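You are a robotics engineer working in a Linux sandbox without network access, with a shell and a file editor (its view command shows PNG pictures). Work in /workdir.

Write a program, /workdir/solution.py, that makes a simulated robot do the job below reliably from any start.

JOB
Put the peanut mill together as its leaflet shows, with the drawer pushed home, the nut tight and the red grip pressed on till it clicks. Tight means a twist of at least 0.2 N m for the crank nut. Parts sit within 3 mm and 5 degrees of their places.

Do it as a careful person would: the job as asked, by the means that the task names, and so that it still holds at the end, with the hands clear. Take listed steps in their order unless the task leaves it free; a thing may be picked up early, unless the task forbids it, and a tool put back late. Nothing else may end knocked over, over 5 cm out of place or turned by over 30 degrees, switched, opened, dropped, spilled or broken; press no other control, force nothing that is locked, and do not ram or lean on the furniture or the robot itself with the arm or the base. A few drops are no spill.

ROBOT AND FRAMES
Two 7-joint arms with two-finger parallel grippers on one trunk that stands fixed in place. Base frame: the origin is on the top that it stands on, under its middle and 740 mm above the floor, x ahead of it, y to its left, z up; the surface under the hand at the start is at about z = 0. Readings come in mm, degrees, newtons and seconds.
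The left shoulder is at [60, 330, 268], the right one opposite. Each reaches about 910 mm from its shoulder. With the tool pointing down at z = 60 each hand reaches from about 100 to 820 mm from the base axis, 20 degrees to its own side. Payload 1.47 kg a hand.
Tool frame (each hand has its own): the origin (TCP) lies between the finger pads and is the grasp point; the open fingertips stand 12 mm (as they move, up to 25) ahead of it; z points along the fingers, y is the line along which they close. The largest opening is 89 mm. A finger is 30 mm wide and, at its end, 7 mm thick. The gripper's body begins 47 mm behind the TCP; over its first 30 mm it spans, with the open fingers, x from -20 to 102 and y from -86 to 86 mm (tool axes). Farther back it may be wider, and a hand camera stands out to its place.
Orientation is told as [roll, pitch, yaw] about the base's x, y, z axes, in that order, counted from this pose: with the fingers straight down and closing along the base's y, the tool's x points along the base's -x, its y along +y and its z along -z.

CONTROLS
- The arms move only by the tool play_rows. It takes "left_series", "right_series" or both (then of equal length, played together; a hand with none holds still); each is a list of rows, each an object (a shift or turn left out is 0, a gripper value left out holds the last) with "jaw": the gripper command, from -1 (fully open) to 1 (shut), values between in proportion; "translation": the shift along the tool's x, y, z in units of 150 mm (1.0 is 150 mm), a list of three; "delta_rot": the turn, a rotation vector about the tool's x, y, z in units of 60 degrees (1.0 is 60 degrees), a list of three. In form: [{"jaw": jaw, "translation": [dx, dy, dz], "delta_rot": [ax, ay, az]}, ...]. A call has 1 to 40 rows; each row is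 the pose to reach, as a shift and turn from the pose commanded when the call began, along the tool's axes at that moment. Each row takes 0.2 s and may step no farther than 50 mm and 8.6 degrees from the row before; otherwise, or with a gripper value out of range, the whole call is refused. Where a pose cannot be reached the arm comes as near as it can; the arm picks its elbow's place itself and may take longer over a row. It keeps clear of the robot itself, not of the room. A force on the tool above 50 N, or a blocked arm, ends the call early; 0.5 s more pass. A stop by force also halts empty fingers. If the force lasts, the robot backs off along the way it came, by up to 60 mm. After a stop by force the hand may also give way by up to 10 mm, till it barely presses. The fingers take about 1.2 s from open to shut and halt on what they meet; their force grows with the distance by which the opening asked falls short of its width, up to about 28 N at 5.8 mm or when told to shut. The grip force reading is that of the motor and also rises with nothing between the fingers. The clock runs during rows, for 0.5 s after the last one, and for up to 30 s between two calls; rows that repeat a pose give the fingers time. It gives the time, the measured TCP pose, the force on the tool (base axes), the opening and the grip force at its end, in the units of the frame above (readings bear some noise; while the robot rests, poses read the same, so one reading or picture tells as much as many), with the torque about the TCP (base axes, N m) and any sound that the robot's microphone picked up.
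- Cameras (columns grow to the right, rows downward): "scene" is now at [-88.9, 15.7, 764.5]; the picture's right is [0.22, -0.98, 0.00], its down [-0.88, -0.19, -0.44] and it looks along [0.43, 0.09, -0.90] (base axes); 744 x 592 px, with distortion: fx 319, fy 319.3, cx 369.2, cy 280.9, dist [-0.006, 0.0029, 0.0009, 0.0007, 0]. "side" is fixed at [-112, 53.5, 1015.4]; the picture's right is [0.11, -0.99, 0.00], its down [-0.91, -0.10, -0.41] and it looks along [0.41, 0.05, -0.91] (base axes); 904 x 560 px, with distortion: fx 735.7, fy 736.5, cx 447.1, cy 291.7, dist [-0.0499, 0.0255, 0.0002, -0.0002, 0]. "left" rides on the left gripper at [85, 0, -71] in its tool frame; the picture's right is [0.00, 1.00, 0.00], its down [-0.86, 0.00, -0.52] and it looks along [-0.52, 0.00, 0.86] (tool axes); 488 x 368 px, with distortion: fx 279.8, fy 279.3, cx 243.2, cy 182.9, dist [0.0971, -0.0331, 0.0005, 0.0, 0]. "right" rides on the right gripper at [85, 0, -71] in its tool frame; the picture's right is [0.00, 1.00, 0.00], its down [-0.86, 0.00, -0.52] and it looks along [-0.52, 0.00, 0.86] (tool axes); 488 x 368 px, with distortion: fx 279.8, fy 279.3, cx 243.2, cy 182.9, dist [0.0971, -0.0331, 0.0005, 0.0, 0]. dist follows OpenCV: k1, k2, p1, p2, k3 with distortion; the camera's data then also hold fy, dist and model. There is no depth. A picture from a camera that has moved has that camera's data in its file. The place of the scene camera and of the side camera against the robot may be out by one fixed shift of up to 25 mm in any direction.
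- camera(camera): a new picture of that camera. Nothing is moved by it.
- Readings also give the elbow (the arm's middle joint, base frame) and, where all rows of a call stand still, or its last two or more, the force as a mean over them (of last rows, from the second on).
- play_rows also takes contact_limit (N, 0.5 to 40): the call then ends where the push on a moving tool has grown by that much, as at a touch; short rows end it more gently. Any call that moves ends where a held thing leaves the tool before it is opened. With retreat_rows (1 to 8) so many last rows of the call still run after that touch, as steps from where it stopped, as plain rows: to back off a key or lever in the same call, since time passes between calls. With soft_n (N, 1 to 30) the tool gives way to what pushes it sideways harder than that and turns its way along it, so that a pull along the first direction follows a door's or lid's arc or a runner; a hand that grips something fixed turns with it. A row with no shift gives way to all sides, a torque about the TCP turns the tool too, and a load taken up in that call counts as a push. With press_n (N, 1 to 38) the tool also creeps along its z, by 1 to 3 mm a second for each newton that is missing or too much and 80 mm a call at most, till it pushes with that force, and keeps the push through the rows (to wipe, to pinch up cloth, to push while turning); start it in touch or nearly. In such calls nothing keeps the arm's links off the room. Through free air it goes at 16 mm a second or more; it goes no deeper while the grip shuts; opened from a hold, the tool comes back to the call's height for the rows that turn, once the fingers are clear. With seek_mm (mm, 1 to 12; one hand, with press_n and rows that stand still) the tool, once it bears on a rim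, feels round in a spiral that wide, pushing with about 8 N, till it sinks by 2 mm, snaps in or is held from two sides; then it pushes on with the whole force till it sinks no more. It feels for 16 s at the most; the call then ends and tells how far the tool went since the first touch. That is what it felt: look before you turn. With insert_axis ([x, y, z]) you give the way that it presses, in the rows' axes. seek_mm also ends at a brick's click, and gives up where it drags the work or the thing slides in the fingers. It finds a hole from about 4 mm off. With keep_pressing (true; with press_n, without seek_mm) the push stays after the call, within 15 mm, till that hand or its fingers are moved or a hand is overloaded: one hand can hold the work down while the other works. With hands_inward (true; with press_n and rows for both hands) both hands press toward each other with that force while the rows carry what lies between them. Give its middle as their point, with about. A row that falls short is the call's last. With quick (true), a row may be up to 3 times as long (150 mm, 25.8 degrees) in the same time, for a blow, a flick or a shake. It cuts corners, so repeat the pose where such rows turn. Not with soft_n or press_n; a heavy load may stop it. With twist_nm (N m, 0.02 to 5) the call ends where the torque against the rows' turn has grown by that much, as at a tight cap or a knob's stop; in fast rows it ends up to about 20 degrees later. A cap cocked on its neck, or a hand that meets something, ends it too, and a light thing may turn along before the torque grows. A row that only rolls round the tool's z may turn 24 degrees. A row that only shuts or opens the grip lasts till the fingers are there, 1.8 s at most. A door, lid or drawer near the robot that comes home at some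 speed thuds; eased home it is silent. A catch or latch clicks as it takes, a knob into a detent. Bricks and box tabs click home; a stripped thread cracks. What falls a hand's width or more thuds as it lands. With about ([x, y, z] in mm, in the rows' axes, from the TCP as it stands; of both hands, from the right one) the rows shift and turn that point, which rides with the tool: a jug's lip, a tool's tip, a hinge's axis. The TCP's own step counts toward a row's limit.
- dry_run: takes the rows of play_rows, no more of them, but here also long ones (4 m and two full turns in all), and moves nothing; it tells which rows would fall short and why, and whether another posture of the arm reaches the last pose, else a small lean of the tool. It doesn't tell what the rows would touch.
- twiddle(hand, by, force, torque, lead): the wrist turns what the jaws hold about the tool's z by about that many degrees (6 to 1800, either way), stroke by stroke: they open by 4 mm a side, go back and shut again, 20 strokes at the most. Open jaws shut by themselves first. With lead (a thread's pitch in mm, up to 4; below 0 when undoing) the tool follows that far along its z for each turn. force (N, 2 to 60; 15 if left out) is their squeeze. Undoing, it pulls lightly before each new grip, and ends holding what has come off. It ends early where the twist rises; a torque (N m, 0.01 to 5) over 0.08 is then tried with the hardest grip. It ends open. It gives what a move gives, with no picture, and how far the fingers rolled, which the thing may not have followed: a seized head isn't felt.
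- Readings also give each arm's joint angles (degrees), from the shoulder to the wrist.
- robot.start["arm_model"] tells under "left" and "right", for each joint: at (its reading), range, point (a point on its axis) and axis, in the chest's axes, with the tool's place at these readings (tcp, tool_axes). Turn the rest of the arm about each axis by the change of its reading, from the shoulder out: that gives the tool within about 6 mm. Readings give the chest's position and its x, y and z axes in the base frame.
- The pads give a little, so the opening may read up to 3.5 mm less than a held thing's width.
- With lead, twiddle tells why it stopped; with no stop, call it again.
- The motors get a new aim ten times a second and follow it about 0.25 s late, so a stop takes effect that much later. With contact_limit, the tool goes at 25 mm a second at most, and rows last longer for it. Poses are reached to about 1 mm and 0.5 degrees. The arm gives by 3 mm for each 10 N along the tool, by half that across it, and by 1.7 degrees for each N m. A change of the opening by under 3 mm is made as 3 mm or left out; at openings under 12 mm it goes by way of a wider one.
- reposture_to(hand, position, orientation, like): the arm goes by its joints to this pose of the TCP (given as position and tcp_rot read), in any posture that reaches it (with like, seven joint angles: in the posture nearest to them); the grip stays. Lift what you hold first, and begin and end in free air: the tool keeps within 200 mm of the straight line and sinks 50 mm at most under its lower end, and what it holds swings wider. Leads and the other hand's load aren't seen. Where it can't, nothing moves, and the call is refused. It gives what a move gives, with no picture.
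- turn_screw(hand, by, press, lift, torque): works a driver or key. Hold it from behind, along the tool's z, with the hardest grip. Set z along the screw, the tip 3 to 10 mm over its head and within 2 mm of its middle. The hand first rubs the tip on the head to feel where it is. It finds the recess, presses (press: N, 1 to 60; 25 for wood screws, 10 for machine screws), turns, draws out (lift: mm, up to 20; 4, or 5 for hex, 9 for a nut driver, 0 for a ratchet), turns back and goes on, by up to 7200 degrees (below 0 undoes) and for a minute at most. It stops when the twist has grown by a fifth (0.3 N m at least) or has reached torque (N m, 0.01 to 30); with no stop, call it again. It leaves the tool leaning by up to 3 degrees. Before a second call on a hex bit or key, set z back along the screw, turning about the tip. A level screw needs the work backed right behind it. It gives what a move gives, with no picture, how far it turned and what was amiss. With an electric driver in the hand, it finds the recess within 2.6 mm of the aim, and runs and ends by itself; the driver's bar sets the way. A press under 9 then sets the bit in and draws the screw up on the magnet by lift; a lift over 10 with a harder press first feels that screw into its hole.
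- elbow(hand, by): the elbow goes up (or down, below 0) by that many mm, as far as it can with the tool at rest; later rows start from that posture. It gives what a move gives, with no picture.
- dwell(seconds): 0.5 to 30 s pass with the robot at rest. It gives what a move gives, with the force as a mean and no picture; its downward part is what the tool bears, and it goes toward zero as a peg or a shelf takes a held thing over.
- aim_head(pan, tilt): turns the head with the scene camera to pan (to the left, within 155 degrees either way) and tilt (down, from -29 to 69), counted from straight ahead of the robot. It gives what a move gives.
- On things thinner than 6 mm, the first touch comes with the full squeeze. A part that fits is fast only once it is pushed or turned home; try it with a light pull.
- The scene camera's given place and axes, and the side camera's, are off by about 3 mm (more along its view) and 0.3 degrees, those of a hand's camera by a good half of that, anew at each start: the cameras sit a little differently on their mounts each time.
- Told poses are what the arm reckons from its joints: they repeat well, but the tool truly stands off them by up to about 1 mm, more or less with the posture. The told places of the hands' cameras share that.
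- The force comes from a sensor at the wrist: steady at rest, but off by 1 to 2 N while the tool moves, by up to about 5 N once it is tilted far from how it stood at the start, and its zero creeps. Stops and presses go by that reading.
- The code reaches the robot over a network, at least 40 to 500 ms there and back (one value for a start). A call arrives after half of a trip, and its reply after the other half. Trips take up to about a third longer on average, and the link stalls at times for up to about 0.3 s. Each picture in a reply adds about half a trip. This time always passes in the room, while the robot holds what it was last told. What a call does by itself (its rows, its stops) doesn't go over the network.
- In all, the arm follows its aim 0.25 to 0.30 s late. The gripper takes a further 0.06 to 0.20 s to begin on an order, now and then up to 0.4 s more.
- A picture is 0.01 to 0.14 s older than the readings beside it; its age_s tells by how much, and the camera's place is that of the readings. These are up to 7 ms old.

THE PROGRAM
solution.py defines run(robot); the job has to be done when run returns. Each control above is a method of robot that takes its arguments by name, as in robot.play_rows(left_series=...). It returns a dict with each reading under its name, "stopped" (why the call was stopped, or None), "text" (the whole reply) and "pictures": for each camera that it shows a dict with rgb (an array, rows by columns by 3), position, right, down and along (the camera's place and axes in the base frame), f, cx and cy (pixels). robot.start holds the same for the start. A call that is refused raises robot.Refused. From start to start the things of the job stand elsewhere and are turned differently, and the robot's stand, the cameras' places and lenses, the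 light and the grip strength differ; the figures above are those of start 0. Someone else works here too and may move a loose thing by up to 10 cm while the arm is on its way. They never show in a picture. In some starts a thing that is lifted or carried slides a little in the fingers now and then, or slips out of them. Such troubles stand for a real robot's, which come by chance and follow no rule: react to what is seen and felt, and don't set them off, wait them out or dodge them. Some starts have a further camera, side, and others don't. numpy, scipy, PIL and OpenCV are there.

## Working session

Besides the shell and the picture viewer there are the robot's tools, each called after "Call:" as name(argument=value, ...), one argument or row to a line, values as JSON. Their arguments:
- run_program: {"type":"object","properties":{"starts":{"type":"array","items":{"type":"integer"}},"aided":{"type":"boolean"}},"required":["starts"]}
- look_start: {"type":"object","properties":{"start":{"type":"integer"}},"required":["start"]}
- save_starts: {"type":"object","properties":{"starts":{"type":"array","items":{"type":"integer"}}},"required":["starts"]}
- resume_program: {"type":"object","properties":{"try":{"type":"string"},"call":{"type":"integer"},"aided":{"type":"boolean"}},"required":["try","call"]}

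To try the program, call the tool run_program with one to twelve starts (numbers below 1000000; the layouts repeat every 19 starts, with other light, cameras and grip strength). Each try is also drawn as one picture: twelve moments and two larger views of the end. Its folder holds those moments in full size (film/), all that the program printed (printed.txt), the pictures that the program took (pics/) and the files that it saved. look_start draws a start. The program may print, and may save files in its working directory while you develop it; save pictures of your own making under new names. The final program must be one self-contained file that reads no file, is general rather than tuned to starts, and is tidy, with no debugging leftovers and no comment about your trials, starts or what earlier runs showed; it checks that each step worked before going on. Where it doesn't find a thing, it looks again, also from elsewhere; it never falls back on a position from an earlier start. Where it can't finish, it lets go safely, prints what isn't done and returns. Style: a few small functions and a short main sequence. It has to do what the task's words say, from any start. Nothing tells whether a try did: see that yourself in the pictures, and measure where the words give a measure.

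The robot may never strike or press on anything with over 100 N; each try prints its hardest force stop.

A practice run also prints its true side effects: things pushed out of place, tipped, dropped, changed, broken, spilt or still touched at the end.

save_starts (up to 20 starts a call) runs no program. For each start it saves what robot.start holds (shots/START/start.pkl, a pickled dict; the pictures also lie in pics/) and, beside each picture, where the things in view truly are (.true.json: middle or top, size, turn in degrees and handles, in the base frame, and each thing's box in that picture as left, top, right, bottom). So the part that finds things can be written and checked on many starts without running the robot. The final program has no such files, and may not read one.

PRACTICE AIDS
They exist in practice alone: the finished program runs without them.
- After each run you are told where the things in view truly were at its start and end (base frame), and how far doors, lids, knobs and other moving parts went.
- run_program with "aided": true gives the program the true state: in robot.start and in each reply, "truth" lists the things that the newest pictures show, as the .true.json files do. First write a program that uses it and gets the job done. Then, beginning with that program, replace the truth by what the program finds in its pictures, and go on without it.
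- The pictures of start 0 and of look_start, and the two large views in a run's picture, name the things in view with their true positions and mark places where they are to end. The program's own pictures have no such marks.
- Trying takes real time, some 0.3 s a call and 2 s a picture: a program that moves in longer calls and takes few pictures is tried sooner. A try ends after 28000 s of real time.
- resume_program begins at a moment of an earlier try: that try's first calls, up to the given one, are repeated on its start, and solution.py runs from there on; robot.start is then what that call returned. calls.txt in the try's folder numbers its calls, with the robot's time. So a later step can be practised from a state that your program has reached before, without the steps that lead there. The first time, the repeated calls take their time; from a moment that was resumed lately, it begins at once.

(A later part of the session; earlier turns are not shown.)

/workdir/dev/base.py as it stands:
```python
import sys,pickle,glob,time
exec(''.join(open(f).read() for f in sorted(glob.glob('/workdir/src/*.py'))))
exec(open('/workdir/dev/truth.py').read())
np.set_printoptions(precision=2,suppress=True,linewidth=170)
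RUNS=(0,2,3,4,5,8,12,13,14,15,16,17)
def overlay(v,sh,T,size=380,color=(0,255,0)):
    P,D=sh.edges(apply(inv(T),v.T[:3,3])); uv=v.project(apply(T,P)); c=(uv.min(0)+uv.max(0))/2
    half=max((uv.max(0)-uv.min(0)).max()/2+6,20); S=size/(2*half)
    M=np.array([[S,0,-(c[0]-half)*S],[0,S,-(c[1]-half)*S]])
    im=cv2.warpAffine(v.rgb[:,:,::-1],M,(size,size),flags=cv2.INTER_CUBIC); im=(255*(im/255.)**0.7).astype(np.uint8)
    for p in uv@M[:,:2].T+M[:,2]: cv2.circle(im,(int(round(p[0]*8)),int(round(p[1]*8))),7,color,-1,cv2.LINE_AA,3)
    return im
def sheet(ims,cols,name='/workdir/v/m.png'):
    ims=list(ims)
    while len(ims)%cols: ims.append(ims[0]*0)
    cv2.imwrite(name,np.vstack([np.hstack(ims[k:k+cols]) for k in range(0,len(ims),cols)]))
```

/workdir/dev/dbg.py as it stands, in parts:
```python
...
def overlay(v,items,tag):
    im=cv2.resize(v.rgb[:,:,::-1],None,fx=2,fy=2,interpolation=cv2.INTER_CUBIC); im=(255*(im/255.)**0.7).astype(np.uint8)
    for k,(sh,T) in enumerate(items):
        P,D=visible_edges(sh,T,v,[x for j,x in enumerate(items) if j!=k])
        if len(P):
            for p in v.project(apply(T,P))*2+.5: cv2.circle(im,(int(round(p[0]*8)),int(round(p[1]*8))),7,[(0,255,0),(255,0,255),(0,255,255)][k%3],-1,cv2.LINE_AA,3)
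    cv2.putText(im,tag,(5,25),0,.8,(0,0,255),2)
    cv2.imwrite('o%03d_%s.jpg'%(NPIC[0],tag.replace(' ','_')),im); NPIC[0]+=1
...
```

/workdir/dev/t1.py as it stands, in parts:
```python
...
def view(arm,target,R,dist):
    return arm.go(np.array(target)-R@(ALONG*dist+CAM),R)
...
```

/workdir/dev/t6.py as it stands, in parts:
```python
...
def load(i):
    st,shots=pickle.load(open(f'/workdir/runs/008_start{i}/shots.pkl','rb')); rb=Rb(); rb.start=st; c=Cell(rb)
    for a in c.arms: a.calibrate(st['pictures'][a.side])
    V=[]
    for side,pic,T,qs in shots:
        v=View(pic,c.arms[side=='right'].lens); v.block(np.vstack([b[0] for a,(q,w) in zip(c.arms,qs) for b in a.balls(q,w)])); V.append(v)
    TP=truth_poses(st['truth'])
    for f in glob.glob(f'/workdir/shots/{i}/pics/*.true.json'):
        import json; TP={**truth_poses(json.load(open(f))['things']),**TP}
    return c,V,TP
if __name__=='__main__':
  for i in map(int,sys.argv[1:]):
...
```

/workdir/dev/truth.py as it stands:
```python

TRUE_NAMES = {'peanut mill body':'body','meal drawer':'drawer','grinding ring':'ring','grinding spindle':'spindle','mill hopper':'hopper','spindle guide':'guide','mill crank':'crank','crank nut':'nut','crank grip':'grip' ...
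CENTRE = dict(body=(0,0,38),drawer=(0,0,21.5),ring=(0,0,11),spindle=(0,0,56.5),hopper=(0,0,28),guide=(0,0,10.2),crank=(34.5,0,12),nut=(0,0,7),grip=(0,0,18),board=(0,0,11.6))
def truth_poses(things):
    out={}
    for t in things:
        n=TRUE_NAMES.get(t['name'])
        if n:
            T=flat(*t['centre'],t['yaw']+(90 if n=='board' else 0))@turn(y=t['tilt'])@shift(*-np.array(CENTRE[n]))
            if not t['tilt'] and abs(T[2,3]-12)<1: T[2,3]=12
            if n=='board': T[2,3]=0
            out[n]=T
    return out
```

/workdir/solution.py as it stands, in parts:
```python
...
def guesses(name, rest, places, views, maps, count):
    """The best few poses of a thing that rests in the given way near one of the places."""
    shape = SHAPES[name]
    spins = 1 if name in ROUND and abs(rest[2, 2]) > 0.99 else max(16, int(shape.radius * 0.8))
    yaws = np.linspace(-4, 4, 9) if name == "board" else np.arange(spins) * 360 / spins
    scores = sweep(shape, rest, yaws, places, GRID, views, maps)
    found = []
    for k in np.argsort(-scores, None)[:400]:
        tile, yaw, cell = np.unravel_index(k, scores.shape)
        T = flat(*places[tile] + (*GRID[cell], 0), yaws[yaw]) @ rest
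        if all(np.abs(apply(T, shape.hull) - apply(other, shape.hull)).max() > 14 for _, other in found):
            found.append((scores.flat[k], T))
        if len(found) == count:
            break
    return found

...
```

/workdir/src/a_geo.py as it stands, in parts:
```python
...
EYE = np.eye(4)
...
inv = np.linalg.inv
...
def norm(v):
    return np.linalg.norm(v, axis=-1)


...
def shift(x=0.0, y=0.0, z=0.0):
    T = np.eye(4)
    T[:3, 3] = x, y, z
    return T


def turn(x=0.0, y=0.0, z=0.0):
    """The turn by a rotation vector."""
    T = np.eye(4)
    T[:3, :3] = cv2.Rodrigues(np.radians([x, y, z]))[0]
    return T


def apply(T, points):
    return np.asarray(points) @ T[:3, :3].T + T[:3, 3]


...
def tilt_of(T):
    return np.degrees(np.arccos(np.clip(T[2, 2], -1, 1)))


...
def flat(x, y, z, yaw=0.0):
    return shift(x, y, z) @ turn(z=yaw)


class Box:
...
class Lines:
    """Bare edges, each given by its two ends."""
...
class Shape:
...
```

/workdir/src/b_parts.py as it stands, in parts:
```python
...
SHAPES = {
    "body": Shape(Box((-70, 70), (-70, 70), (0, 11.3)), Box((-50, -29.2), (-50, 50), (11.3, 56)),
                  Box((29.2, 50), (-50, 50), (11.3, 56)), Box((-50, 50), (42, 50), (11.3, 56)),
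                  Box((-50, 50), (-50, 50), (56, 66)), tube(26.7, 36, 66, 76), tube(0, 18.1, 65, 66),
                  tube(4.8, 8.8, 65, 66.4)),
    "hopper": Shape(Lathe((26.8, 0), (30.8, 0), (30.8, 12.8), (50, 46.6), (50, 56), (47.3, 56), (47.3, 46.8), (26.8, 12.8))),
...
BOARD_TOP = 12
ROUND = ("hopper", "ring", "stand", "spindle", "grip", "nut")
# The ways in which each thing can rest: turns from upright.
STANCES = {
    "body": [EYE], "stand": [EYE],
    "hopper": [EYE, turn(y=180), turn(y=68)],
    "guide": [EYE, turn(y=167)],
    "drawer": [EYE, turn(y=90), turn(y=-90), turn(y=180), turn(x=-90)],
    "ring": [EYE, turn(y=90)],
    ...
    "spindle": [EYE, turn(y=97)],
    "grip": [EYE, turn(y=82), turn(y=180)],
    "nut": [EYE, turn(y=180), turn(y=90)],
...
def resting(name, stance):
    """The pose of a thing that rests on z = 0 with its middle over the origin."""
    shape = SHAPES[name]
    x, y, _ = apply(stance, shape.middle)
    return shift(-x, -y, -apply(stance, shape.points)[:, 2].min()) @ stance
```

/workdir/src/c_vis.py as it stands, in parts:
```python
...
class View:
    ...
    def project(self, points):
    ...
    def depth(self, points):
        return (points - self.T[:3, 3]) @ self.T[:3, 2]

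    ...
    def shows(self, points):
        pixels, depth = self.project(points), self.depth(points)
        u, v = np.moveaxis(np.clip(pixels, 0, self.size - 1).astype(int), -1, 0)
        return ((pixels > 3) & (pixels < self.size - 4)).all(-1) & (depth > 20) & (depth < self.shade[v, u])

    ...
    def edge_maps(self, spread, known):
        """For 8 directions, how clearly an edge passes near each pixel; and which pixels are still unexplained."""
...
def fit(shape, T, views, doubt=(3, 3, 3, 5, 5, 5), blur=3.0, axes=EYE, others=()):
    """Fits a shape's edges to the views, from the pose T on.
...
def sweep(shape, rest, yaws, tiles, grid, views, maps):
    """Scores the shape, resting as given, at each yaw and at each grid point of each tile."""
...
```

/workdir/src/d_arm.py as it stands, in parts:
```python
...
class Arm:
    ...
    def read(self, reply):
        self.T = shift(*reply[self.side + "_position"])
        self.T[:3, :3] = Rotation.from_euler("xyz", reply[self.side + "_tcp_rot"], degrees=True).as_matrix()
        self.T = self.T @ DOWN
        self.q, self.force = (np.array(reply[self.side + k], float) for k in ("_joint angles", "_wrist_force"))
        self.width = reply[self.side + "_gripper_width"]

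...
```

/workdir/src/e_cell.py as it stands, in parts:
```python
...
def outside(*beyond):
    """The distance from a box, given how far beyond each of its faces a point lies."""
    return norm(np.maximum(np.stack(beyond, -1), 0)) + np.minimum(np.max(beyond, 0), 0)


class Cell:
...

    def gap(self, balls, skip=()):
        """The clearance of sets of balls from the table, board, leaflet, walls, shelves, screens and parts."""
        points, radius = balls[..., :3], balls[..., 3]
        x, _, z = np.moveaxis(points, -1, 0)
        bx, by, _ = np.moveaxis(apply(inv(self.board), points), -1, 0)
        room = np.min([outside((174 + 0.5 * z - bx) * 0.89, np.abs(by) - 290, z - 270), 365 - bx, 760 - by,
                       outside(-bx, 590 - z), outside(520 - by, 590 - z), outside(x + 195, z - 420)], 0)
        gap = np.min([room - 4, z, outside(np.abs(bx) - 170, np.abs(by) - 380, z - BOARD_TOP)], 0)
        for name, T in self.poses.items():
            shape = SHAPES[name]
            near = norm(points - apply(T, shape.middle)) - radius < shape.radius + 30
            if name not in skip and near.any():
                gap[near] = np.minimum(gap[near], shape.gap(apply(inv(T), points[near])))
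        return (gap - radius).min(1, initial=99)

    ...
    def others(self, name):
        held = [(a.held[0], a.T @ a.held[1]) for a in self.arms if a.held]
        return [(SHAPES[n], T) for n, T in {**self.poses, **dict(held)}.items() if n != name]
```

Call:
run_program(
  starts=[21,22,23,26,27,28,31,32,35,37],
  aided=true,
)

```text
start 21: the program ran to its end; ended at 44 s after 31 calls; force stops 0; side effects: none; picture: runs/023_start21/film.png
truly, at the start (base frame, mm): peanut mill body middle [378.0, -34.0, 50.0], turned 90.0 degrees; meal drawer middle [228.0, 149.0, 34.0], turned 125.0 degrees; grinding ring middle [192.0, -270.0, 20.0], turned 57.0 degrees; grinding spindle middle [369.0, -139.0, 69.0], turned -137.0 degrees; mill hopper middle [364.0, 330.0, 40.0], turned 170.0 degrees; spindle guide middle [455.0, 155.0, 22.0], turned -90.0 degrees; mill crank middle [382.0, -320.0, 24.0], turned -42.0 degrees; crank nut middle [392.0, -220.0, 19.0], turned 160.0 degrees; crank grip middle [231.0, 14.0, 25.0], turned 133.0 degrees; roast peanut dish middle [452.0, -309.0, 649.0], turned -90.0 degrees; peanut mill board middle [370.0, 0.0, 12.0], turned -90.0 degrees; new year tray board middle [560.0, -153.0, 626.0], turned -90.0 degrees; peanut mill leaflet middle [643.0, -14.0, 133.0], turned -90.0 degrees; new year tray middle [580.0, -135.0, 643.0], turned -90.0 degrees
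truly, at the end (base frame, mm): peanut mill body middle [378.0, -34.0, 50.0], turned 90.0 degrees; meal drawer middle [228.0, 149.0, 34.0], turned 125.0 degrees; grinding ring middle [192.0, -270.0, 20.0], turned 57.0 degrees; grinding spindle middle [369.0, -139.0, 69.0], turned -137.0 degrees; mill hopper middle [364.0, 330.0, 40.0], turned 170.0 degrees; spindle guide middle [455.0, 155.0, 22.0], turned -90.0 degrees; mill crank middle [382.0, -320.0, 24.0], turned -42.0 degrees; crank nut middle [392.0, -220.0, 19.0], turned 160.0 degrees; crank grip middle [231.0, 14.0, 25.0], turned 133.0 degrees; peanut mill board middle [370.0, 0.0, 12.0], turned -90.0 degrees
l-0/18 l20/18 l160/18 l-180/18 l140/18 l-100/30 r0/18 r-20/18 r-160/18 r-180/18 r-140/18 r100/30 39

start 22: the program ran to its end; ended at 42 s after 31 calls; force stops 0; side effects: none; picture: runs/023_start22/film.png
truly, at the start (base frame, mm): peanut mill body middle [319.0, -148.0, 50.0], turned 149.0 degrees; meal drawer middle [265.0, 166.0, 34.0], turned -175.0 degrees; grinding ring middle [305.0, -290.0, 23.0], turned -178.0 degrees; grinding spindle middle [462.0, -130.0, 69.0], turned 73.0 degrees; mill hopper middle [501.0, 337.0, 40.0], turned -72.0 degrees; spindle guide middle [455.0, 155.0, 22.0], turned -90.0 degrees; mill crank middle [493.0, -44.0, 24.0], turned 79.0 degrees; crank nut middle [518.0, -318.0, 19.0], turned 131.0 degrees; crank grip middle [173.0, -336.0, 18.0], turned -176.0 degrees; peanut mill board middle [370.0, 0.0, 12.0], turned -90.0 degrees; peanut mill leaflet middle [650.0, 13.0, 133.0], turned -90.0 degrees
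truly, at the end (base frame, mm): peanut mill body middle [319.0, -148.0, 50.0], turned 149.0 degrees; meal drawer middle [265.0, 166.0, 34.0], turned -175.0 degrees; grinding ring middle [305.0, -290.0, 23.0], turned -178.0 degrees; grinding spindle middle [462.0, -130.0, 69.0], turned 73.0 degrees; mill hopper middle [501.0, 337.0, 40.0], turned -72.0 degrees; spindle guide middle [455.0, 155.0, 22.0], turned -90.0 degrees; mill crank middle [493.0, -44.0, 24.0], turned 79.0 degrees; crank nut middle [518.0, -318.0, 19.0], turned 131.0 degrees; crank grip middle [173.0, -336.0, 18.0], turned -176.0 degrees; peanut mill board middle [370.0, 0.0, 12.0], turned -90.0 degrees
l-0/18 l20/18 l160/18 l-180/18 l140/18 l-100/30 r-0/18 r-20/18 r-160/18 r180/18 r-140/18 r100/30 35

start 23: the program ran to its end; ended at 56 s after 31 calls; force stops 0; side effects: none; picture: runs/023_start23/film.png
truly, at the start (base frame, mm): peanut mill body middle [377.0, -41.0, 50.0], turned 113.0 degrees; meal drawer middle [138.0, 6.0, 31.0], turned 174.0 degrees; grinding ring middle [176.0, -289.0, 23.0], turned 86.0 degrees; grinding spindle middle [472.0, -309.0, 69.0], turned -65.0 degrees; mill hopper middle [413.0, 348.0, 40.0], turned -124.0 degrees; spindle guide middle [365.0, 131.0, 22.0], turned 175.0 degrees; mill crank middle [279.0, -341.0, 24.0], turned -17.0 degrees; crank nut middle [310.0, -186.0, 19.0], turned 35.0 degrees; crank grip middle [162.0, -129.0, 25.0], turned -109.0 degrees; peanut mill board middle [320.0, 0.0, 12.0], turned -90.0 degrees; peanut mill leaflet middle [596.0, 56.0, 133.0], turned -90.0 degrees; new year tray board middle [510.0, -153.0, 626.0], turned -90.0 degrees; lid finial middle [390.0, 17.0, 647.0], turned -90.0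 degrees; window lid middle [540.0, 112.0, 661.0], turned -90.0 degrees
truly, at the end (base frame, mm): peanut mill body middle [377.0, -41.0, 50.0], turned 113.0 degrees; meal drawer middle [138.0, 6.0, 31.0], turned 174.0 degrees; grinding ring middle [176.0, -289.0, 23.0], turned 86.0 degrees; grinding spindle middle [472.0, -309.0, 69.0], turned -65.0 degrees; mill hopper middle [413.0, 348.0, 40.0], turned -124.0 degrees; spindle guide middle [365.0, 131.0, 22.0], turned 175.0 degrees; mill crank middle [279.0, -341.0, 24.0], turned -17.0 degrees; crank nut middle [310.0, -186.0, 19.0], turned 35.0 degrees; crank grip middle [162.0, -129.0, 25.0], turned -109.0 degrees; peanut mill board middle [320.0, 0.0, 12.0], turned -90.0 degrees
l-0/18 l20/18 l160/18 l-180/18 l140/18 l-100/30 r-0/18 r-20/18 r-160/18 r-180/18 r-140/18 r100/30 44

start 26: the program ran to its end; ended at 53 s after 31 calls; force stops 0; side effects: none; picture: runs/023_start26/film.png
truly, at the start (base frame, mm): peanut mill body middle [359.0, 16.0, 50.0], turned -63.0 degrees; meal drawer middle [261.0, 290.0, 34.0], turned 47.0 degrees; grinding ring middle [207.0, -139.0, 23.0], turned -50.0 degrees; grinding spindle middle [515.0, -211.0, 69.0], turned 117.0 degrees; mill hopper middle [474.0, 372.0, 40.0], turned 146.0 degrees; spindle guide middle [460.0, 187.0, 22.0], turned -94.0 degrees; mill crank middle [451.0, -287.0, 24.0], turned -49.0 degrees; crank nut middle [485.0, 18.0, 19.0], turned 39.0 degrees; crank grip middle [142.0, -181.0, 13.0], turned -28.0 degrees; lid finial middle [440.0, 67.0, 647.0], turned -90.0 degrees; peanut mill board middle [362.0, 44.0, 12.0], turned -90.0 degrees; roast peanut dish middle [452.0, -259.0, 649.0], turned -90.0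 degrees; new year tray board middle [560.0, -103.0, 626.0], turned -90.0 degrees; new year tray middle [580.0, -85.0, 643.0], turned -90.0 degrees; green pea dish middle [452.0, -353.0, 649.0], turned -90.0 degrees; peanut mill leaflet middle [642.0, 50.0, 133.0], turned -90.0 degrees
truly, at the end (base frame, mm): peanut mill body middle [359.0, 16.0, 50.0], turned -63.0 degrees; meal drawer middle [261.0, 290.0, 34.0], turned 47.0 degrees; grinding ring middle [207.0, -139.0, 23.0], turned -50.0 degrees; grinding spindle middle [515.0, -211.0, 69.0], turned 117.0 degrees; mill hopper middle [474.0, 372.0, 40.0], turned 146.0 degrees; spindle guide middle [460.0, 187.0, 22.0], turned -94.0 degrees; mill crank middle [451.0, -287.0, 24.0], turned -49.0 degrees; crank nut middle [485.0, 18.0, 19.0], turned 39.0 degrees; crank grip middle [142.0, -181.0, 13.0], turned -28.0 degrees; peanut mill board middle [362.0, 44.0, 12.0], turned -90.0 degrees
l-0/18 l20/18 l160/18 l180/18 l140/18 l-100/30 r-0/18 r-20/18 r-160/18 r-180/18 r-140/18 r100/30 41

start 27: the program ran to its end; ended at 48 s after 31 calls; force stops 0; side effects: none; picture: runs/023_start27/film.png
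truly, at the start (base frame, mm): peanut mill body middle [412.0, -31.0, 50.0], turned -11.0 degrees; meal drawer middle [307.0, 238.0, 34.0], turned 146.0 degrees; grinding ring middle [176.0, 81.0, 18.0], turned 90.0 degrees; grinding spindle middle [511.0, -119.0, 22.0], turned 136.0 degrees; mill hopper middle [485.0, 317.0, 40.0], turned 100.0 degrees; spindle guide middle [451.0, 160.0, 22.0], turned -90.0 degrees; mill crank middle [429.0, -291.0, 24.0], turned 79.0 degrees; crank nut middle [318.0, -336.0, 19.0], turned -147.0 degrees; crank grip middle [117.0, -218.0, 13.0], turned -43.0 degrees; lid finial middle [440.0, 17.0, 647.0], turned -90.0 degrees; peanut mill board middle [366.0, 5.0, 12.0], turned -90.0 degrees; roast peanut dish middle [452.0, -309.0, 649.0], turned -90.0 degrees; new year tray board middle [560.0, -153.0, 626.0], turned -90.0 degrees; window lid middle [590.0, 112.0, 661.0], turned -90.0 degrees; new year tray middle [580.0, -135.0, 643.0], turned -90.0 degrees; sesame ball dish middle [560.0, -309.0, 649.0], turned -90.0 degrees
truly, at the end (base frame, mm): peanut mill body middle [412.0, -31.0, 50.0], turned -11.0 degrees; meal drawer middle [307.0, 238.0, 34.0], turned 146.0 degrees; grinding ring middle [176.0, 81.0, 18.0], turned 90.0 degrees; grinding spindle middle [511.0, -119.0, 22.0], turned 136.0 degrees; mill hopper middle [485.0, 317.0, 40.0], turned 100.0 degrees; spindle guide middle [451.0, 160.0, 22.0], turned -90.0 degrees; mill crank middle [429.0, -291.0, 24.0], turned 79.0 degrees; crank nut middle [318.0, -336.0, 19.0], turned -147.0 degrees; crank grip middle [117.0, -218.0, 13.0], turned -43.0 degrees; peanut mill board middle [366.0, 5.0, 12.0], turned -90.0 degrees
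l-0/18 l20/18 l160/18 l180/18 l140/18 l-100/30 r0/18 r-20/18 r-160/18 r-180/18 r-140/18 r100/30 41

start 28: the program ran to its end; ended at 45 s after 31 calls; force stops 0; side effects: none; picture: runs/023_start28/film.png
truly, at the start (base frame, mm): peanut mill body middle [360.0, 0.0, 50.0], turned -90.0 degrees; meal drawer middle [283.0, 163.0, 34.0], turned 144.0 degrees; grinding ring middle [259.0, -125.0, 23.0], turned 10.0 degrees; grinding spindle middle [367.0, -344.0, 69.0], turned 72.0 degrees; mill hopper middle [459.0, 330.0, 40.0], turned -153.0 degrees; spindle guide middle [455.0, 155.0, 22.0], turned -90.0 degrees; mill crank middle [430.0, -329.0, 24.0], turned 67.0 degrees; crank nut middle [351.0, -116.0, 19.0], turned 87.0 degrees; crank grip middle [164.0, -352.0, 13.0], turned 73.0 degrees; peanut mill board middle [370.0, 0.0, 12.0], turned -90.0 degrees; peanut mill leaflet middle [642.0, 0.0, 133.0], turned -90.0 degrees
truly, at the end (base frame, mm): peanut mill body middle [360.0, 0.0, 50.0], turned -90.0 degrees; meal drawer middle [283.0, 163.0, 34.0], turned 144.0 degrees; grinding ring middle [259.0, -125.0, 23.0], turned 10.0 degrees; grinding spindle middle [367.0, -344.0, 69.0], turned 72.0 degrees; mill hopper middle [459.0, 330.0, 40.0], turned -153.0 degrees; spindle guide middle [455.0, 155.0, 22.0], turned -90.0 degrees; mill crank middle [430.0, -329.0, 24.0], turned 67.0 degrees; crank nut middle [351.0, -116.0, 19.0], turned 87.0 degrees; crank grip middle [164.0, -352.0, 13.0], turned 73.0 degrees; peanut mill board middle [370.0, 0.0, 12.0], turned -90.0 degrees
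l0/18 l20/18 l160/18 l180/18 l140/18 l-100/30 r0/18 r-20/18 r-160/18 r180/18 r-140/18 r100/30 38

start 31: the program ran to its end; ended at 42 s after 31 calls; force stops 0; side effects: none; picture: runs/023_start31/film.png
truly, at the start (base frame, mm): peanut mill body middle [337.0, -41.0, 50.0], turned 114.0 degrees; meal drawer middle [292.0, 193.0, 34.0], turned 64.0 degrees; grinding ring middle [183.0, -171.0, 18.0], turned 124.0 degrees; grinding spindle middle [479.0, -92.0, 69.0], turned -135.0 degrees; mill hopper middle [337.0, 339.0, 40.0], turned 77.0 degrees; spindle guide middle [466.0, 179.0, 22.0], turned 5.0 degrees; mill crank middle [355.0, -320.0, 24.0], turned -170.0 degrees; crank nut middle [320.0, -216.0, 19.0], turned 107.0 degrees; crank grip middle [164.0, -19.0, 13.0], turned 155.0 degrees; lid finial middle [440.0, 17.0, 647.0], turned -90.0 degrees; roast peanut dish middle [452.0, -309.0, 649.0], turned -90.0 degrees; peanut mill board middle [370.0, 0.0, 12.0], turned -90.0 degrees; new year tray board middle [560.0, -153.0, 626.0], turned -90.0 degrees; peanut mill leaflet middle [642.0, 0.0, 133.0], turned -90.0 degrees; new year tray middle [580.0, -135.0, 643.0], turned -90.0 degrees; sesame ball dish middle [560.0, -309.0, 649.0], turned -90.0 degrees
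truly, at the end (base frame, mm): peanut mill body middle [337.0, -41.0, 50.0], turned 114.0 degrees; meal drawer middle [292.0, 193.0, 34.0], turned 64.0 degrees; grinding ring middle [183.0, -171.0, 18.0], turned 124.0 degrees; grinding spindle middle [479.0, -92.0, 69.0], turned -135.0 degrees; mill hopper middle [337.0, 339.0, 40.0], turned 77.0 degrees; spindle guide middle [466.0, 179.0, 22.0], turned 5.0 degrees; mill crank middle [355.0, -320.0, 24.0], turned -170.0 degrees; crank nut middle [320.0, -216.0, 19.0], turned 107.0 degrees; crank grip middle [164.0, -19.0, 13.0], turned 155.0 degrees; peanut mill board middle [370.0, 0.0, 12.0], turned -90.0 degrees
l0/18 l20/18 l160/18 l180/18 l140/18 l-100/30 r0/18 r-20/18 r-160/18 r-180/18 r-140/18 r100/30 36

start 32: the program ran to its end; ended at 53 s after 29 calls; force stops 0; side effects: none; picture: runs/023_start32/film.png
truly, at the start (base frame, mm): peanut mill body middle [319.0, -336.0, 50.0], turned -38.0 degrees; meal drawer middle [299.0, 29.0, 34.0], turned 104.0 degrees; grinding ring middle [207.0, -170.0, 23.0], turned -79.0 degrees; grinding spindle middle [392.0, -186.0, 69.0], turned -130.0 degrees; mill hopper middle [467.0, 293.0, 40.0], turned -113.0 degrees; spindle guide middle [455.0, 155.0, 22.0], turned -90.0 degrees; mill crank middle [492.0, -277.0, 24.0], turned 33.0 degrees; crank nut middle [516.0, -159.0, 19.0], turned -83.0 degrees; crank grip middle [224.0, -63.0, 25.0], turned 19.0 degrees; green pea dish middle [452.0, -403.0, 649.0], turned -90.0 degrees; lid finial middle [440.0, 17.0, 647.0], turned -90.0 degrees; peanut roll dish middle [452.0, -497.0, 649.0], turned -90.0 degrees; roast peanut dish middle [452.0, -309.0, 649.0], turned -90.0 degrees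; candy cup middle [560.0, -404.0, 649.0], turned -90.0 degrees; sesame ball dish middle [560.0, -497.0, 649.0], turned -90.0 degrees; peanut mill board middle [370.0, 0.0, 12.0], turned -90.0 degrees
truly, at the end (base frame, mm): peanut mill body middle [319.0, -336.0, 50.0], turned -38.0 degrees; meal drawer middle [299.0, 29.0, 34.0], turned 104.0 degrees; grinding ring middle [207.0, -170.0, 23.0], turned -79.0 degrees; grinding spindle middle [392.0, -186.0, 69.0], turned -130.0 degrees; mill hopper middle [467.0, 293.0, 40.0], turned -113.0 degrees; spindle guide middle [455.0, 155.0, 22.0], turned -90.0 degrees; mill crank middle [492.0, -277.0, 24.0], turned 33.0 degrees; crank nut middle [516.0, -159.0, 19.0], turned -83.0 degrees; crank grip middle [224.0, -63.0, 25.0], turned 19.0 degrees; peanut mill board middle [370.0, 0.0, 12.0], turned -90.0 degrees
l0/18 l20/18 l160/18 l180/18 l140/18 l-100/30 l-0/18 r-20/18 r-160/18 r180/18 r-140/18 r100/30 42

start 35: the program ran to its end; ended at 46 s after 31 calls; force stops 0; side effects: none; picture: runs/023_start35/film.png
truly, at the start (base frame, mm): peanut mill body middle [301.0, 70.0, 50.0], turned -90.0 degrees; meal drawer middle [146.0, -64.0, 34.0], turned 10.0 degrees; grinding ring middle [136.0, -177.0, 21.0], turned -103.0 degrees; grinding spindle middle [342.0, -44.0, 69.0], turned 88.0 degrees; mill hopper middle [347.0, 371.0, 40.0], turned -7.0 degrees; spindle guide middle [223.0, 359.0, 22.0], turned -1.0 degrees; mill crank middle [321.0, -127.0, 24.0], turned -114.0 degrees; crank nut middle [381.0, -163.0, 19.0], turned 168.0 degrees; crank grip middle [195.0, 41.0, 25.0], turned 175.0 degrees; lid finial middle [390.0, 67.0, 647.0], turned -90.0 degrees; peanut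 mill board middle [311.0, 70.0, 12.0], turned -90.0 degrees; peanut mill leaflet middle [592.0, 50.0, 133.0], turned -90.0 degrees; new year tray board middle [510.0, -103.0, 626.0], turned -90.0 degrees; roast peanut dish middle [402.0, -259.0, 649.0], turned -90.0 degrees; new year tray middle [530.0, -85.0, 643.0], turned -90.0 degrees; sesame ball dish middle [510.0, -259.0, 649.0], turned -90.0 degrees
truly, at the end (base frame, mm): peanut mill body middle [301.0, 70.0, 50.0], turned -90.0 degrees; meal drawer middle [146.0, -64.0, 34.0], turned 10.0 degrees; grinding ring middle [136.0, -177.0, 21.0], turned -103.0 degrees; grinding spindle middle [342.0, -44.0, 69.0], turned 88.0 degrees; mill hopper middle [347.0, 371.0, 40.0], turned -7.0 degrees; spindle guide middle [223.0, 359.0, 22.0], turned -1.0 degrees; mill crank middle [321.0, -127.0, 24.0], turned -114.0 degrees; crank nut middle [381.0, -163.0, 19.0], turned 168.0 degrees; crank grip middle [195.0, 41.0, 25.0], turned 175.0 degrees; peanut mill board middle [311.0, 70.0, 12.0], turned -90.0 degrees
l-0/18 l20/18 l160/18 l180/18 l140/18 l-100/30 r0/18 r-20/18 r-160/18 r-180/18 r-140/18 r100/30 40

start 37: the program ran to its end; ended at 52 s after 31 calls; force stops 0; side effects: none; picture: runs/023_start37/film.png
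truly, at the start (base frame, mm): peanut mill body middle [407.0, -41.0, 50.0], turned -172.0 degrees; meal drawer middle [204.0, 152.0, 34.0], turned -157.0 degrees; grinding ring middle [213.0, -326.0, 23.0], turned 136.0 degrees; grinding spindle middle [409.0, -261.0, 69.0], turned 2.0 degrees; mill hopper middle [460.0, 310.0, 40.0], turned 151.0 degrees; spindle guide middle [455.0, 155.0, 22.0], turned -90.0 degrees; mill crank middle [385.0, -181.0, 24.0], turned 169.0 degrees; crank nut middle [385.0, -348.0, 19.0], turned -26.0 degrees; crank grip middle [174.0, -104.0, 13.0], turned 110.0 degrees; peanut mill board middle [370.0, 0.0, 12.0], turned -90.0 degrees; peanut mill leaflet middle [642.0, 0.0, 133.0], turned -90.0 degrees; new year tray board middle [560.0, -153.0, 626.0], turned -90.0 degrees; lid finial middle [440.0, 17.0, 647.0], turned -90.0 degrees; new year tray middle [580.0, -135.0, 643.0], turned -90.0 degrees; window lid middle [590.0, 112.0, 661.0], turned -90.0 degrees
truly, at the end (base frame, mm): peanut mill body middle [407.0, -41.0, 50.0], turned -172.0 degrees; meal drawer middle [204.0, 152.0, 34.0], turned -157.0 degrees; grinding ring middle [213.0, -326.0, 23.0], turned 136.0 degrees; grinding spindle middle [409.0, -261.0, 69.0], turned 2.0 degrees; mill hopper middle [460.0, 310.0, 40.0], turned 151.0 degrees; spindle guide middle [455.0, 155.0, 22.0], turned -90.0 degrees; mill crank middle [385.0, -181.0, 24.0], turned 169.0 degrees; crank nut middle [385.0, -348.0, 19.0], turned -26.0 degrees; crank grip middle [174.0, -104.0, 13.0], turned 110.0 degrees; peanut mill board middle [370.0, 0.0, 12.0], turned -90.0 degrees
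l-0/18 l20/18 l160/18 l-180/18 l140/18 l-100/30 r0/18 r-20/18 r-160/18 r180/18 r-140/18 r100/30 42
```

```bash
cd /workdir/dev; python - <<'E'
s=open('t6.py').read()
s=s.replace("open(f'/workdir/runs/008_start{i}/shots.pkl','rb')","open(sorted(glob.glob(f'/workdir/runs/*_start{i}/shots.pkl'))[-1],'rb')").replace("shots/{i}/pics","shots/{i%19}/pics")
s=s[:s.index("if __name__")]
open('t6.py','w').write(s)
E
cat > t7.py <<'E'
from t6 import *
c,V,TP=load(int(sys.argv[1])); sheet([cv2.resize(v.rgb[:,:,::-1],None,fx=.8,fy=.8,interpolation=cv2.INTER_AREA) for v in V],4)
E
python t7.py 35
```

```text
(no output)
```

View /workdir/v/m.png

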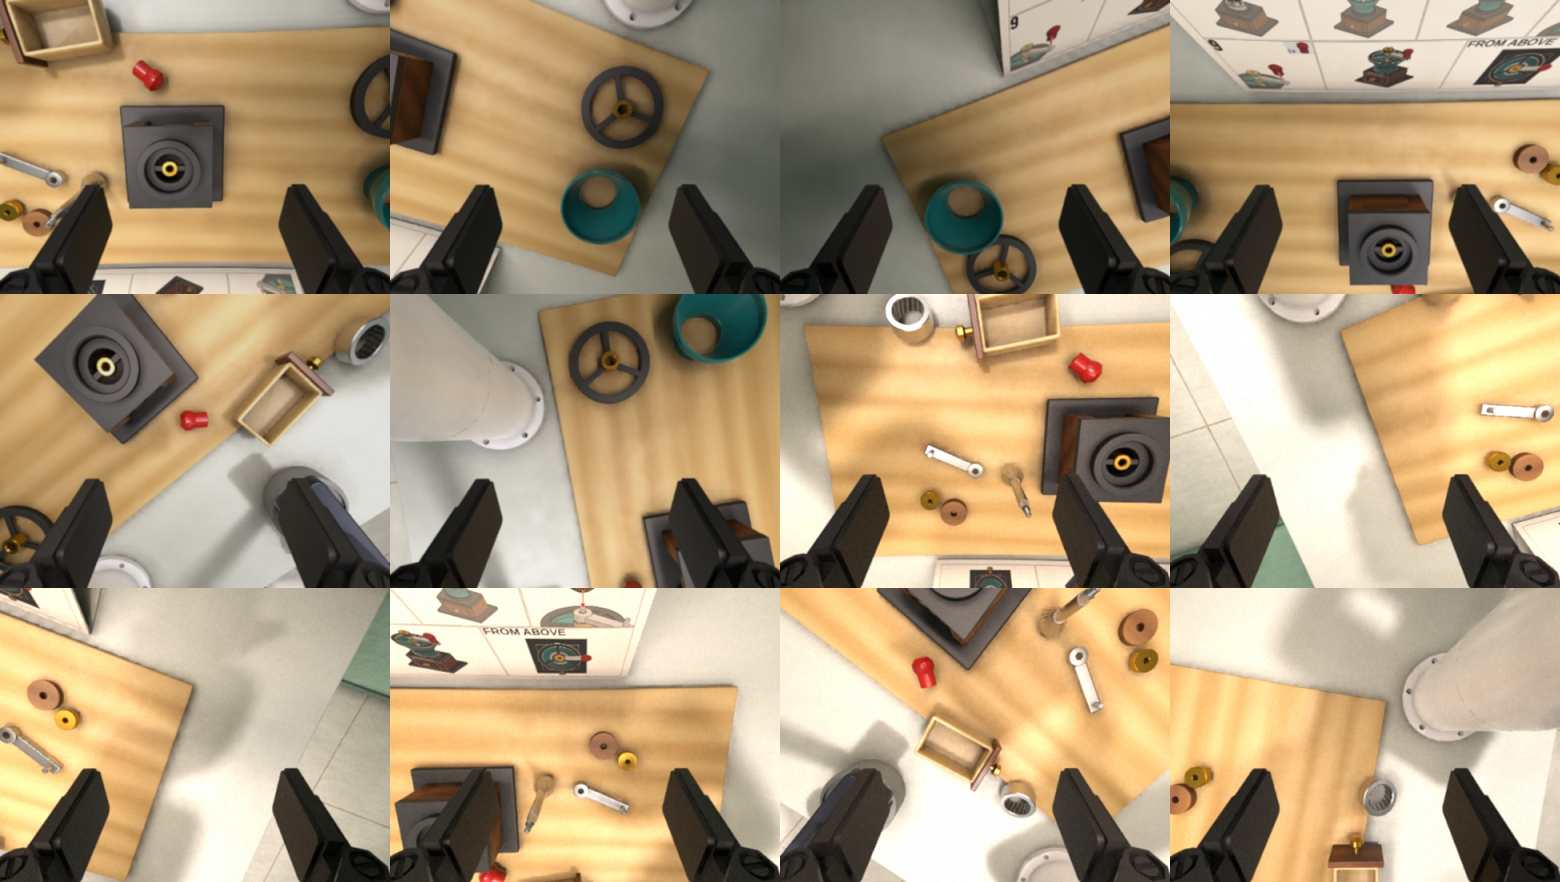

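```bash
cd /workdir && cat > src/f_find.py <<'E'


# ---------------------------------------------------------------- finding things

TILE = 42
GRID = np.array(list(itertools.product(np.arange(-19.5, 20, 3), repeat=2)), np.float32)
SURVEY = ((290, 100, 0), (290, 330, 20), (420, 330, 170), (420, 100, 180), (170, 60, 150), (170, 260, None))
LEANS = [turn(x, y) for x, y in ((0, 0), (20, 0), (-20, 0), (0, 20), (0, -20))]


def guesses(shape, rest, yaws, places, views, maps):
    """The best few poses of a thing that rests in the given way near one of the places."""
    scores = sweep(shape, rest, yaws, places, GRID, views, maps)
    found = []
    for k in np.argsort(-scores, None)[:600]:
        tile, yaw, cell = np.unravel_index(k, scores.shape)
        T = flat(*places[tile] + (*GRID[cell], 0), yaws[yaw]) @ rest
        if all(np.abs(apply(T, shape.hull) - apply(other, shape.hull)).max() > 12 for other in found):
            found.append(T)
        if len(found) == 5:
            break
    return found


def is_red(point, views):
    colours = [v.rgb[tuple(v.project(p).astype(int)[::-1])] for v in views
               for p in point + np.array([(5, 0, 0), (-5, 0, 0), (0, 5, 0), (0, -5, 0)]) if v.shows(p)]
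    return bool(colours) and np.median([c[0] / (c.sum() + 1.0) for c in colours]) > 0.52


def match(cell, name, T, views, doubt, blur=3):
    """Fits a part; gives its pose and how well it matches."""
    shape = SHAPES[name]
    T, share, count = fit(shape, T, views, doubt, blur, others=cell.others(name))
    if name in ("grip", "nut") and is_red(apply(T, shape.middle), views) != (name == "grip"):
        share /= 2
    return T, share * count / (count + 15)


def search(cell, name, views, near=None):
    """The pose, resting or leaning, in which a thing best matches the views, and how well."""
    shape = SHAPES[name]
    maps = [view.edge_maps(2, cell.others(name)) for view in views]
    places = np.array(list(itertools.product(range(70, 600, TILE), range(-470, 560, TILE), (0, BOARD_TOP))), float)
    off = cell.off_board(places)
    places = places[np.where(places[:, 2] > 0, off < 25, off > -20)]
    if near is not None:
        places = places[norm(places[:, :2] - near[:2]) < 160]
    found = []
    for stance in STANCES[name]:
        period = SYMMETRY.get(name, 360) if abs(stance[2, 2]) > 0.99 else 360
        yaws = np.arange(0, period, 450 / max(20, shape.radius))
        starts = guesses(shape, resting(name, stance), yaws, places, views, maps)
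        found += [match(cell, name, T, views, (4, 4, 0.7, 0.3, 0.3, 5)) for T in starts]
        found.sort(key=lambda f: -f[1])
        for T, _ in found[:2] if name not in ("body", "stand") else ():
            middle = shift(*apply(T, shape.middle))
            for lean in LEANS:
                leaning, share = match(cell, name, middle @ lean @ inv(middle) @ T, views, (5, 5, 5, 8, 8, 5), 4)
                found.append((leaning, share - 0.05))
        found.sort(key=lambda f: -f[1])
        if DEBUG: DEBUG(name, stance, found)
        if found[0][1] > 0.5:
            break
    return found[0]


def find_board(cell, views):
    places = np.array(list(itertools.product(range(290, 400, TILE), range(-80, 150, TILE), [0])))
    starts = guesses(SHAPES["board"], EYE, np.linspace(-4, 4, 9), places, views, [v.edge_maps(3, []) for v in views])
    cell.board = max((fit(SHAPES["board"], T, views, (8, 8, 0.1, 0.01, 0.01, 1), 4) for T in starts), key=lambda f: f[1])[0]


def opening_scores(T, views):
    """For each of the body's four sides, how clearly the edges of the drawer's opening show there."""
    sides = [T @ turn(z=yaw) for yaw in (0, 90, 180, 270)]
    return sides, [fit(OPENING, side, views, (0.5,) * 6, 1, others=[(SOLID_BODY, T)])[1:] for side in sides]
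DEBUG = None
E
python - <<'E'
p='src/b_parts.py'; s=open(p).read()
s=s.replace('''ROUND = ("hopper", "ring", "stand", "spindle", "grip", "nut")
''','''ROUND = ("hopper", "ring", "stand", "spindle", "grip", "nut")
SYMMETRY = {"body": 90, "guide": 120, **dict.fromkeys(ROUND, 1)}
OPENING = Shape(Lines([((x, -50, 13), (x, -50, 54)) for x in (-29.2, 29.2)]))
SOLID_BODY = Shape(Box((-49, 49), (-49, 49), (0, 66)))
''')
s=s.replace('''"grip": [EYE, turn(y=82), turn(y=180)]''','''"grip": [turn(y=82), EYE, turn(y=180)]''')
open(p,'w').write(s)
p='src/e_cell.py'; s=open(p).read()
s=s.replace('''    def gap(self, balls''','''    def off_board(self, points):
        x, y, _ = np.moveaxis(apply(inv(self.board), points), -1, 0)
        return outside(np.abs(x) - 170, np.abs(y) - 380)

    def gap(self, balls''')
s=s.replace("outside(np.abs(bx) - 170, np.abs(by) - 380, z - BOARD_TOP)","outside(self.off_board(points), z - BOARD_TOP)")
open(p,'w').write(s)
E
cd dev; cat > t8.py <<'E'
from t6 import *
import base
def err(n,T,TP): return norm(apply(T,CENTRE[n])-apply(TP[n],CENTRE[n])) if n in TP else 0
for i in map(int,sys.argv[1:]):
    c,V,TP=load(i); t=time.time(); find_board(c,V); s='%d board %.0f|'%(i,norm((c.board-TP['board'])[:2,3])); res={}
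    for n in ('body','hopper','guide','drawer','ring','crank','spindle','stand','grip','nut'):
        log=[]; base.DEBUG=lambda n,st,f: log.append(list(f))
        T,sh=search(c,n,V); c.poses[n]=T; res[n]=(T,sh,log[-1])
        e=err(n,T,TP); false=max([x[1] for x in log[-1] if norm(apply(x[0],SHAPES[n].middle)-apply(T,SHAPES[n].middle))>12 or abs(tilt_of(x[0])-tilt_of(T))>40]+[0])
        s+=' %s %d/%d e%.0f%s'%(n[:3],100*sh,100*false,e,' t%.0f/%.0f'%(tilt_of(T),tilt_of(TP[n])) if n in TP and max(tilt_of(T),tilt_of(TP[n]))>3 else '')+('!!' if e>4 else '')
    print(s,round(time.time()-t),flush=True); pickle.dump((c.board,res),open(f'/workdir/v/det{i}.pkl','wb'))
E
export OMP_NUM_THREADS=1 OPENBLAS_NUM_THREADS=1; (python t8.py 35 22 > ../v/a.txt 2>&1 &  python t8.py 23 19 > ../v/b.txt 2>&1; wait); cat ../v/a.txt ../v/b.txt
```

```text
35 board 1| bod 49/0 e1 hop 46/27 e2 gui 51/0 e1 dra 50/44 e1 t180/0 rin 48/47 e264 t89/26!! cra 53/29 e1 spi 44/27 e1 sta 37/27 e0 gri 43/21 e1 t82/83 nut 56/23 e0 213
22 board 1| bod 51/0 e1 hop 58/27 e1 gui 57/0 e1 dra 51/39 e0 rin 50/18 e1 cra 55/28 e1 spi 48/29 e1 sta 44/32 e0 gri 50/18 e1 nut 53/19 e1 105
23 board 0| bod 51/0 e0 hop 56/24 e0 gui 55/0 e1 dra 42/40 e2 t17/18 rin 55/23 e1 cra 45/44 e517 t90/0!! spi 48/27 e1 sta 42/22 e0 gri 41/24 e1 t82/83 nut 56/28 e1 244
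19 board 1| bod 53/0 e0 hop 53/20 e1 gui 58/0 e0 dra 48/48 e2 t180/0 rin 53/23 e0 cra 49/38 e2 spi 42/20 e1 t97/97 sta 39/24 e0 gri 42/17 e0 t82/83 nut 58/29 e1 246
```

```bash
cd /workdir/dev; cat > t9.py <<'E'
from t6 import *
ims=[]
for a in sys.argv[1:]:
    i,n,k=(a.split(':')+['0'])[:3]; c,V,TP=load(int(i)); c.board,res=pickle.load(open(f'/workdir/v/det{i}.pkl','rb')); T=res[n][2][int(k)][0]
    sh=SHAPES[n]; vs=sorted([v for v in V if v.shows(apply(T,sh.middle))],key=lambda v:v.depth(apply(T,sh.middle)))[:6]
    print(a,T[:3,3],[(round(float(x[1]),2),round(tilt_of(x[0]))) for x in res[n][2][:9]],[(round(float(f[1]),2),round(f[2])) for v in vs for f in [fit(sh,T,[v],(.01,)*6,1)]])
    ims+=[overlay(v,sh,T,250) for v in vs]+[np.zeros((250,250,3),np.uint8)]*(6-len(vs))
sheet(ims,6)
E
python t9.py 35:ring 23:crank 35:drawer 23:drawer
```

```text
35:ring [230.56  64.86  37.89] [(0.48, 89), (0.47, 90), (0.46, 90), (0.42, 87), (0.42, 87), (0.42, 87), (0.34, 91), (0.33, 92), (0.33, 92)] [(0.57, 136), (0.56, 114), (0.46, 115), (0.53, 134), (0.28, 79), (0.12, 140)]
23:crank [491.68  89.48  10.37] [(0.45, 90), (0.45, 0), (0.43, 90), (0.41, 4), (0.41, 4), (0.41, 4), (0.41, 4), (0.4, 89), (0.4, 89)] [(0.56, 207), (0.6, 121), (0.49, 178), (0.37, 91), (0.23, 132)]
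35:drawer [146.44 -62.94  55.44] [(0.5, 180), (0.45, 180), (0.44, 180), (0.44, 0), (0.42, 1), (0.42, 1), (0.42, 1), (0.42, 1), (0.42, 1)] [(0.55, 486), (0.52, 515), (0.48, 622), (0.51, 512)]
23:drawer [144.16   5.     9.64] [(0.43, 17), (0.43, 18), (0.43, 18), (0.43, 18), (0.43, 18), (0.42, 18), (0.42, 18), (0.42, 18), (0.4, 89)] [(0.51, 486), (0.53, 402), (0.41, 472), (0.49, 516)]
```

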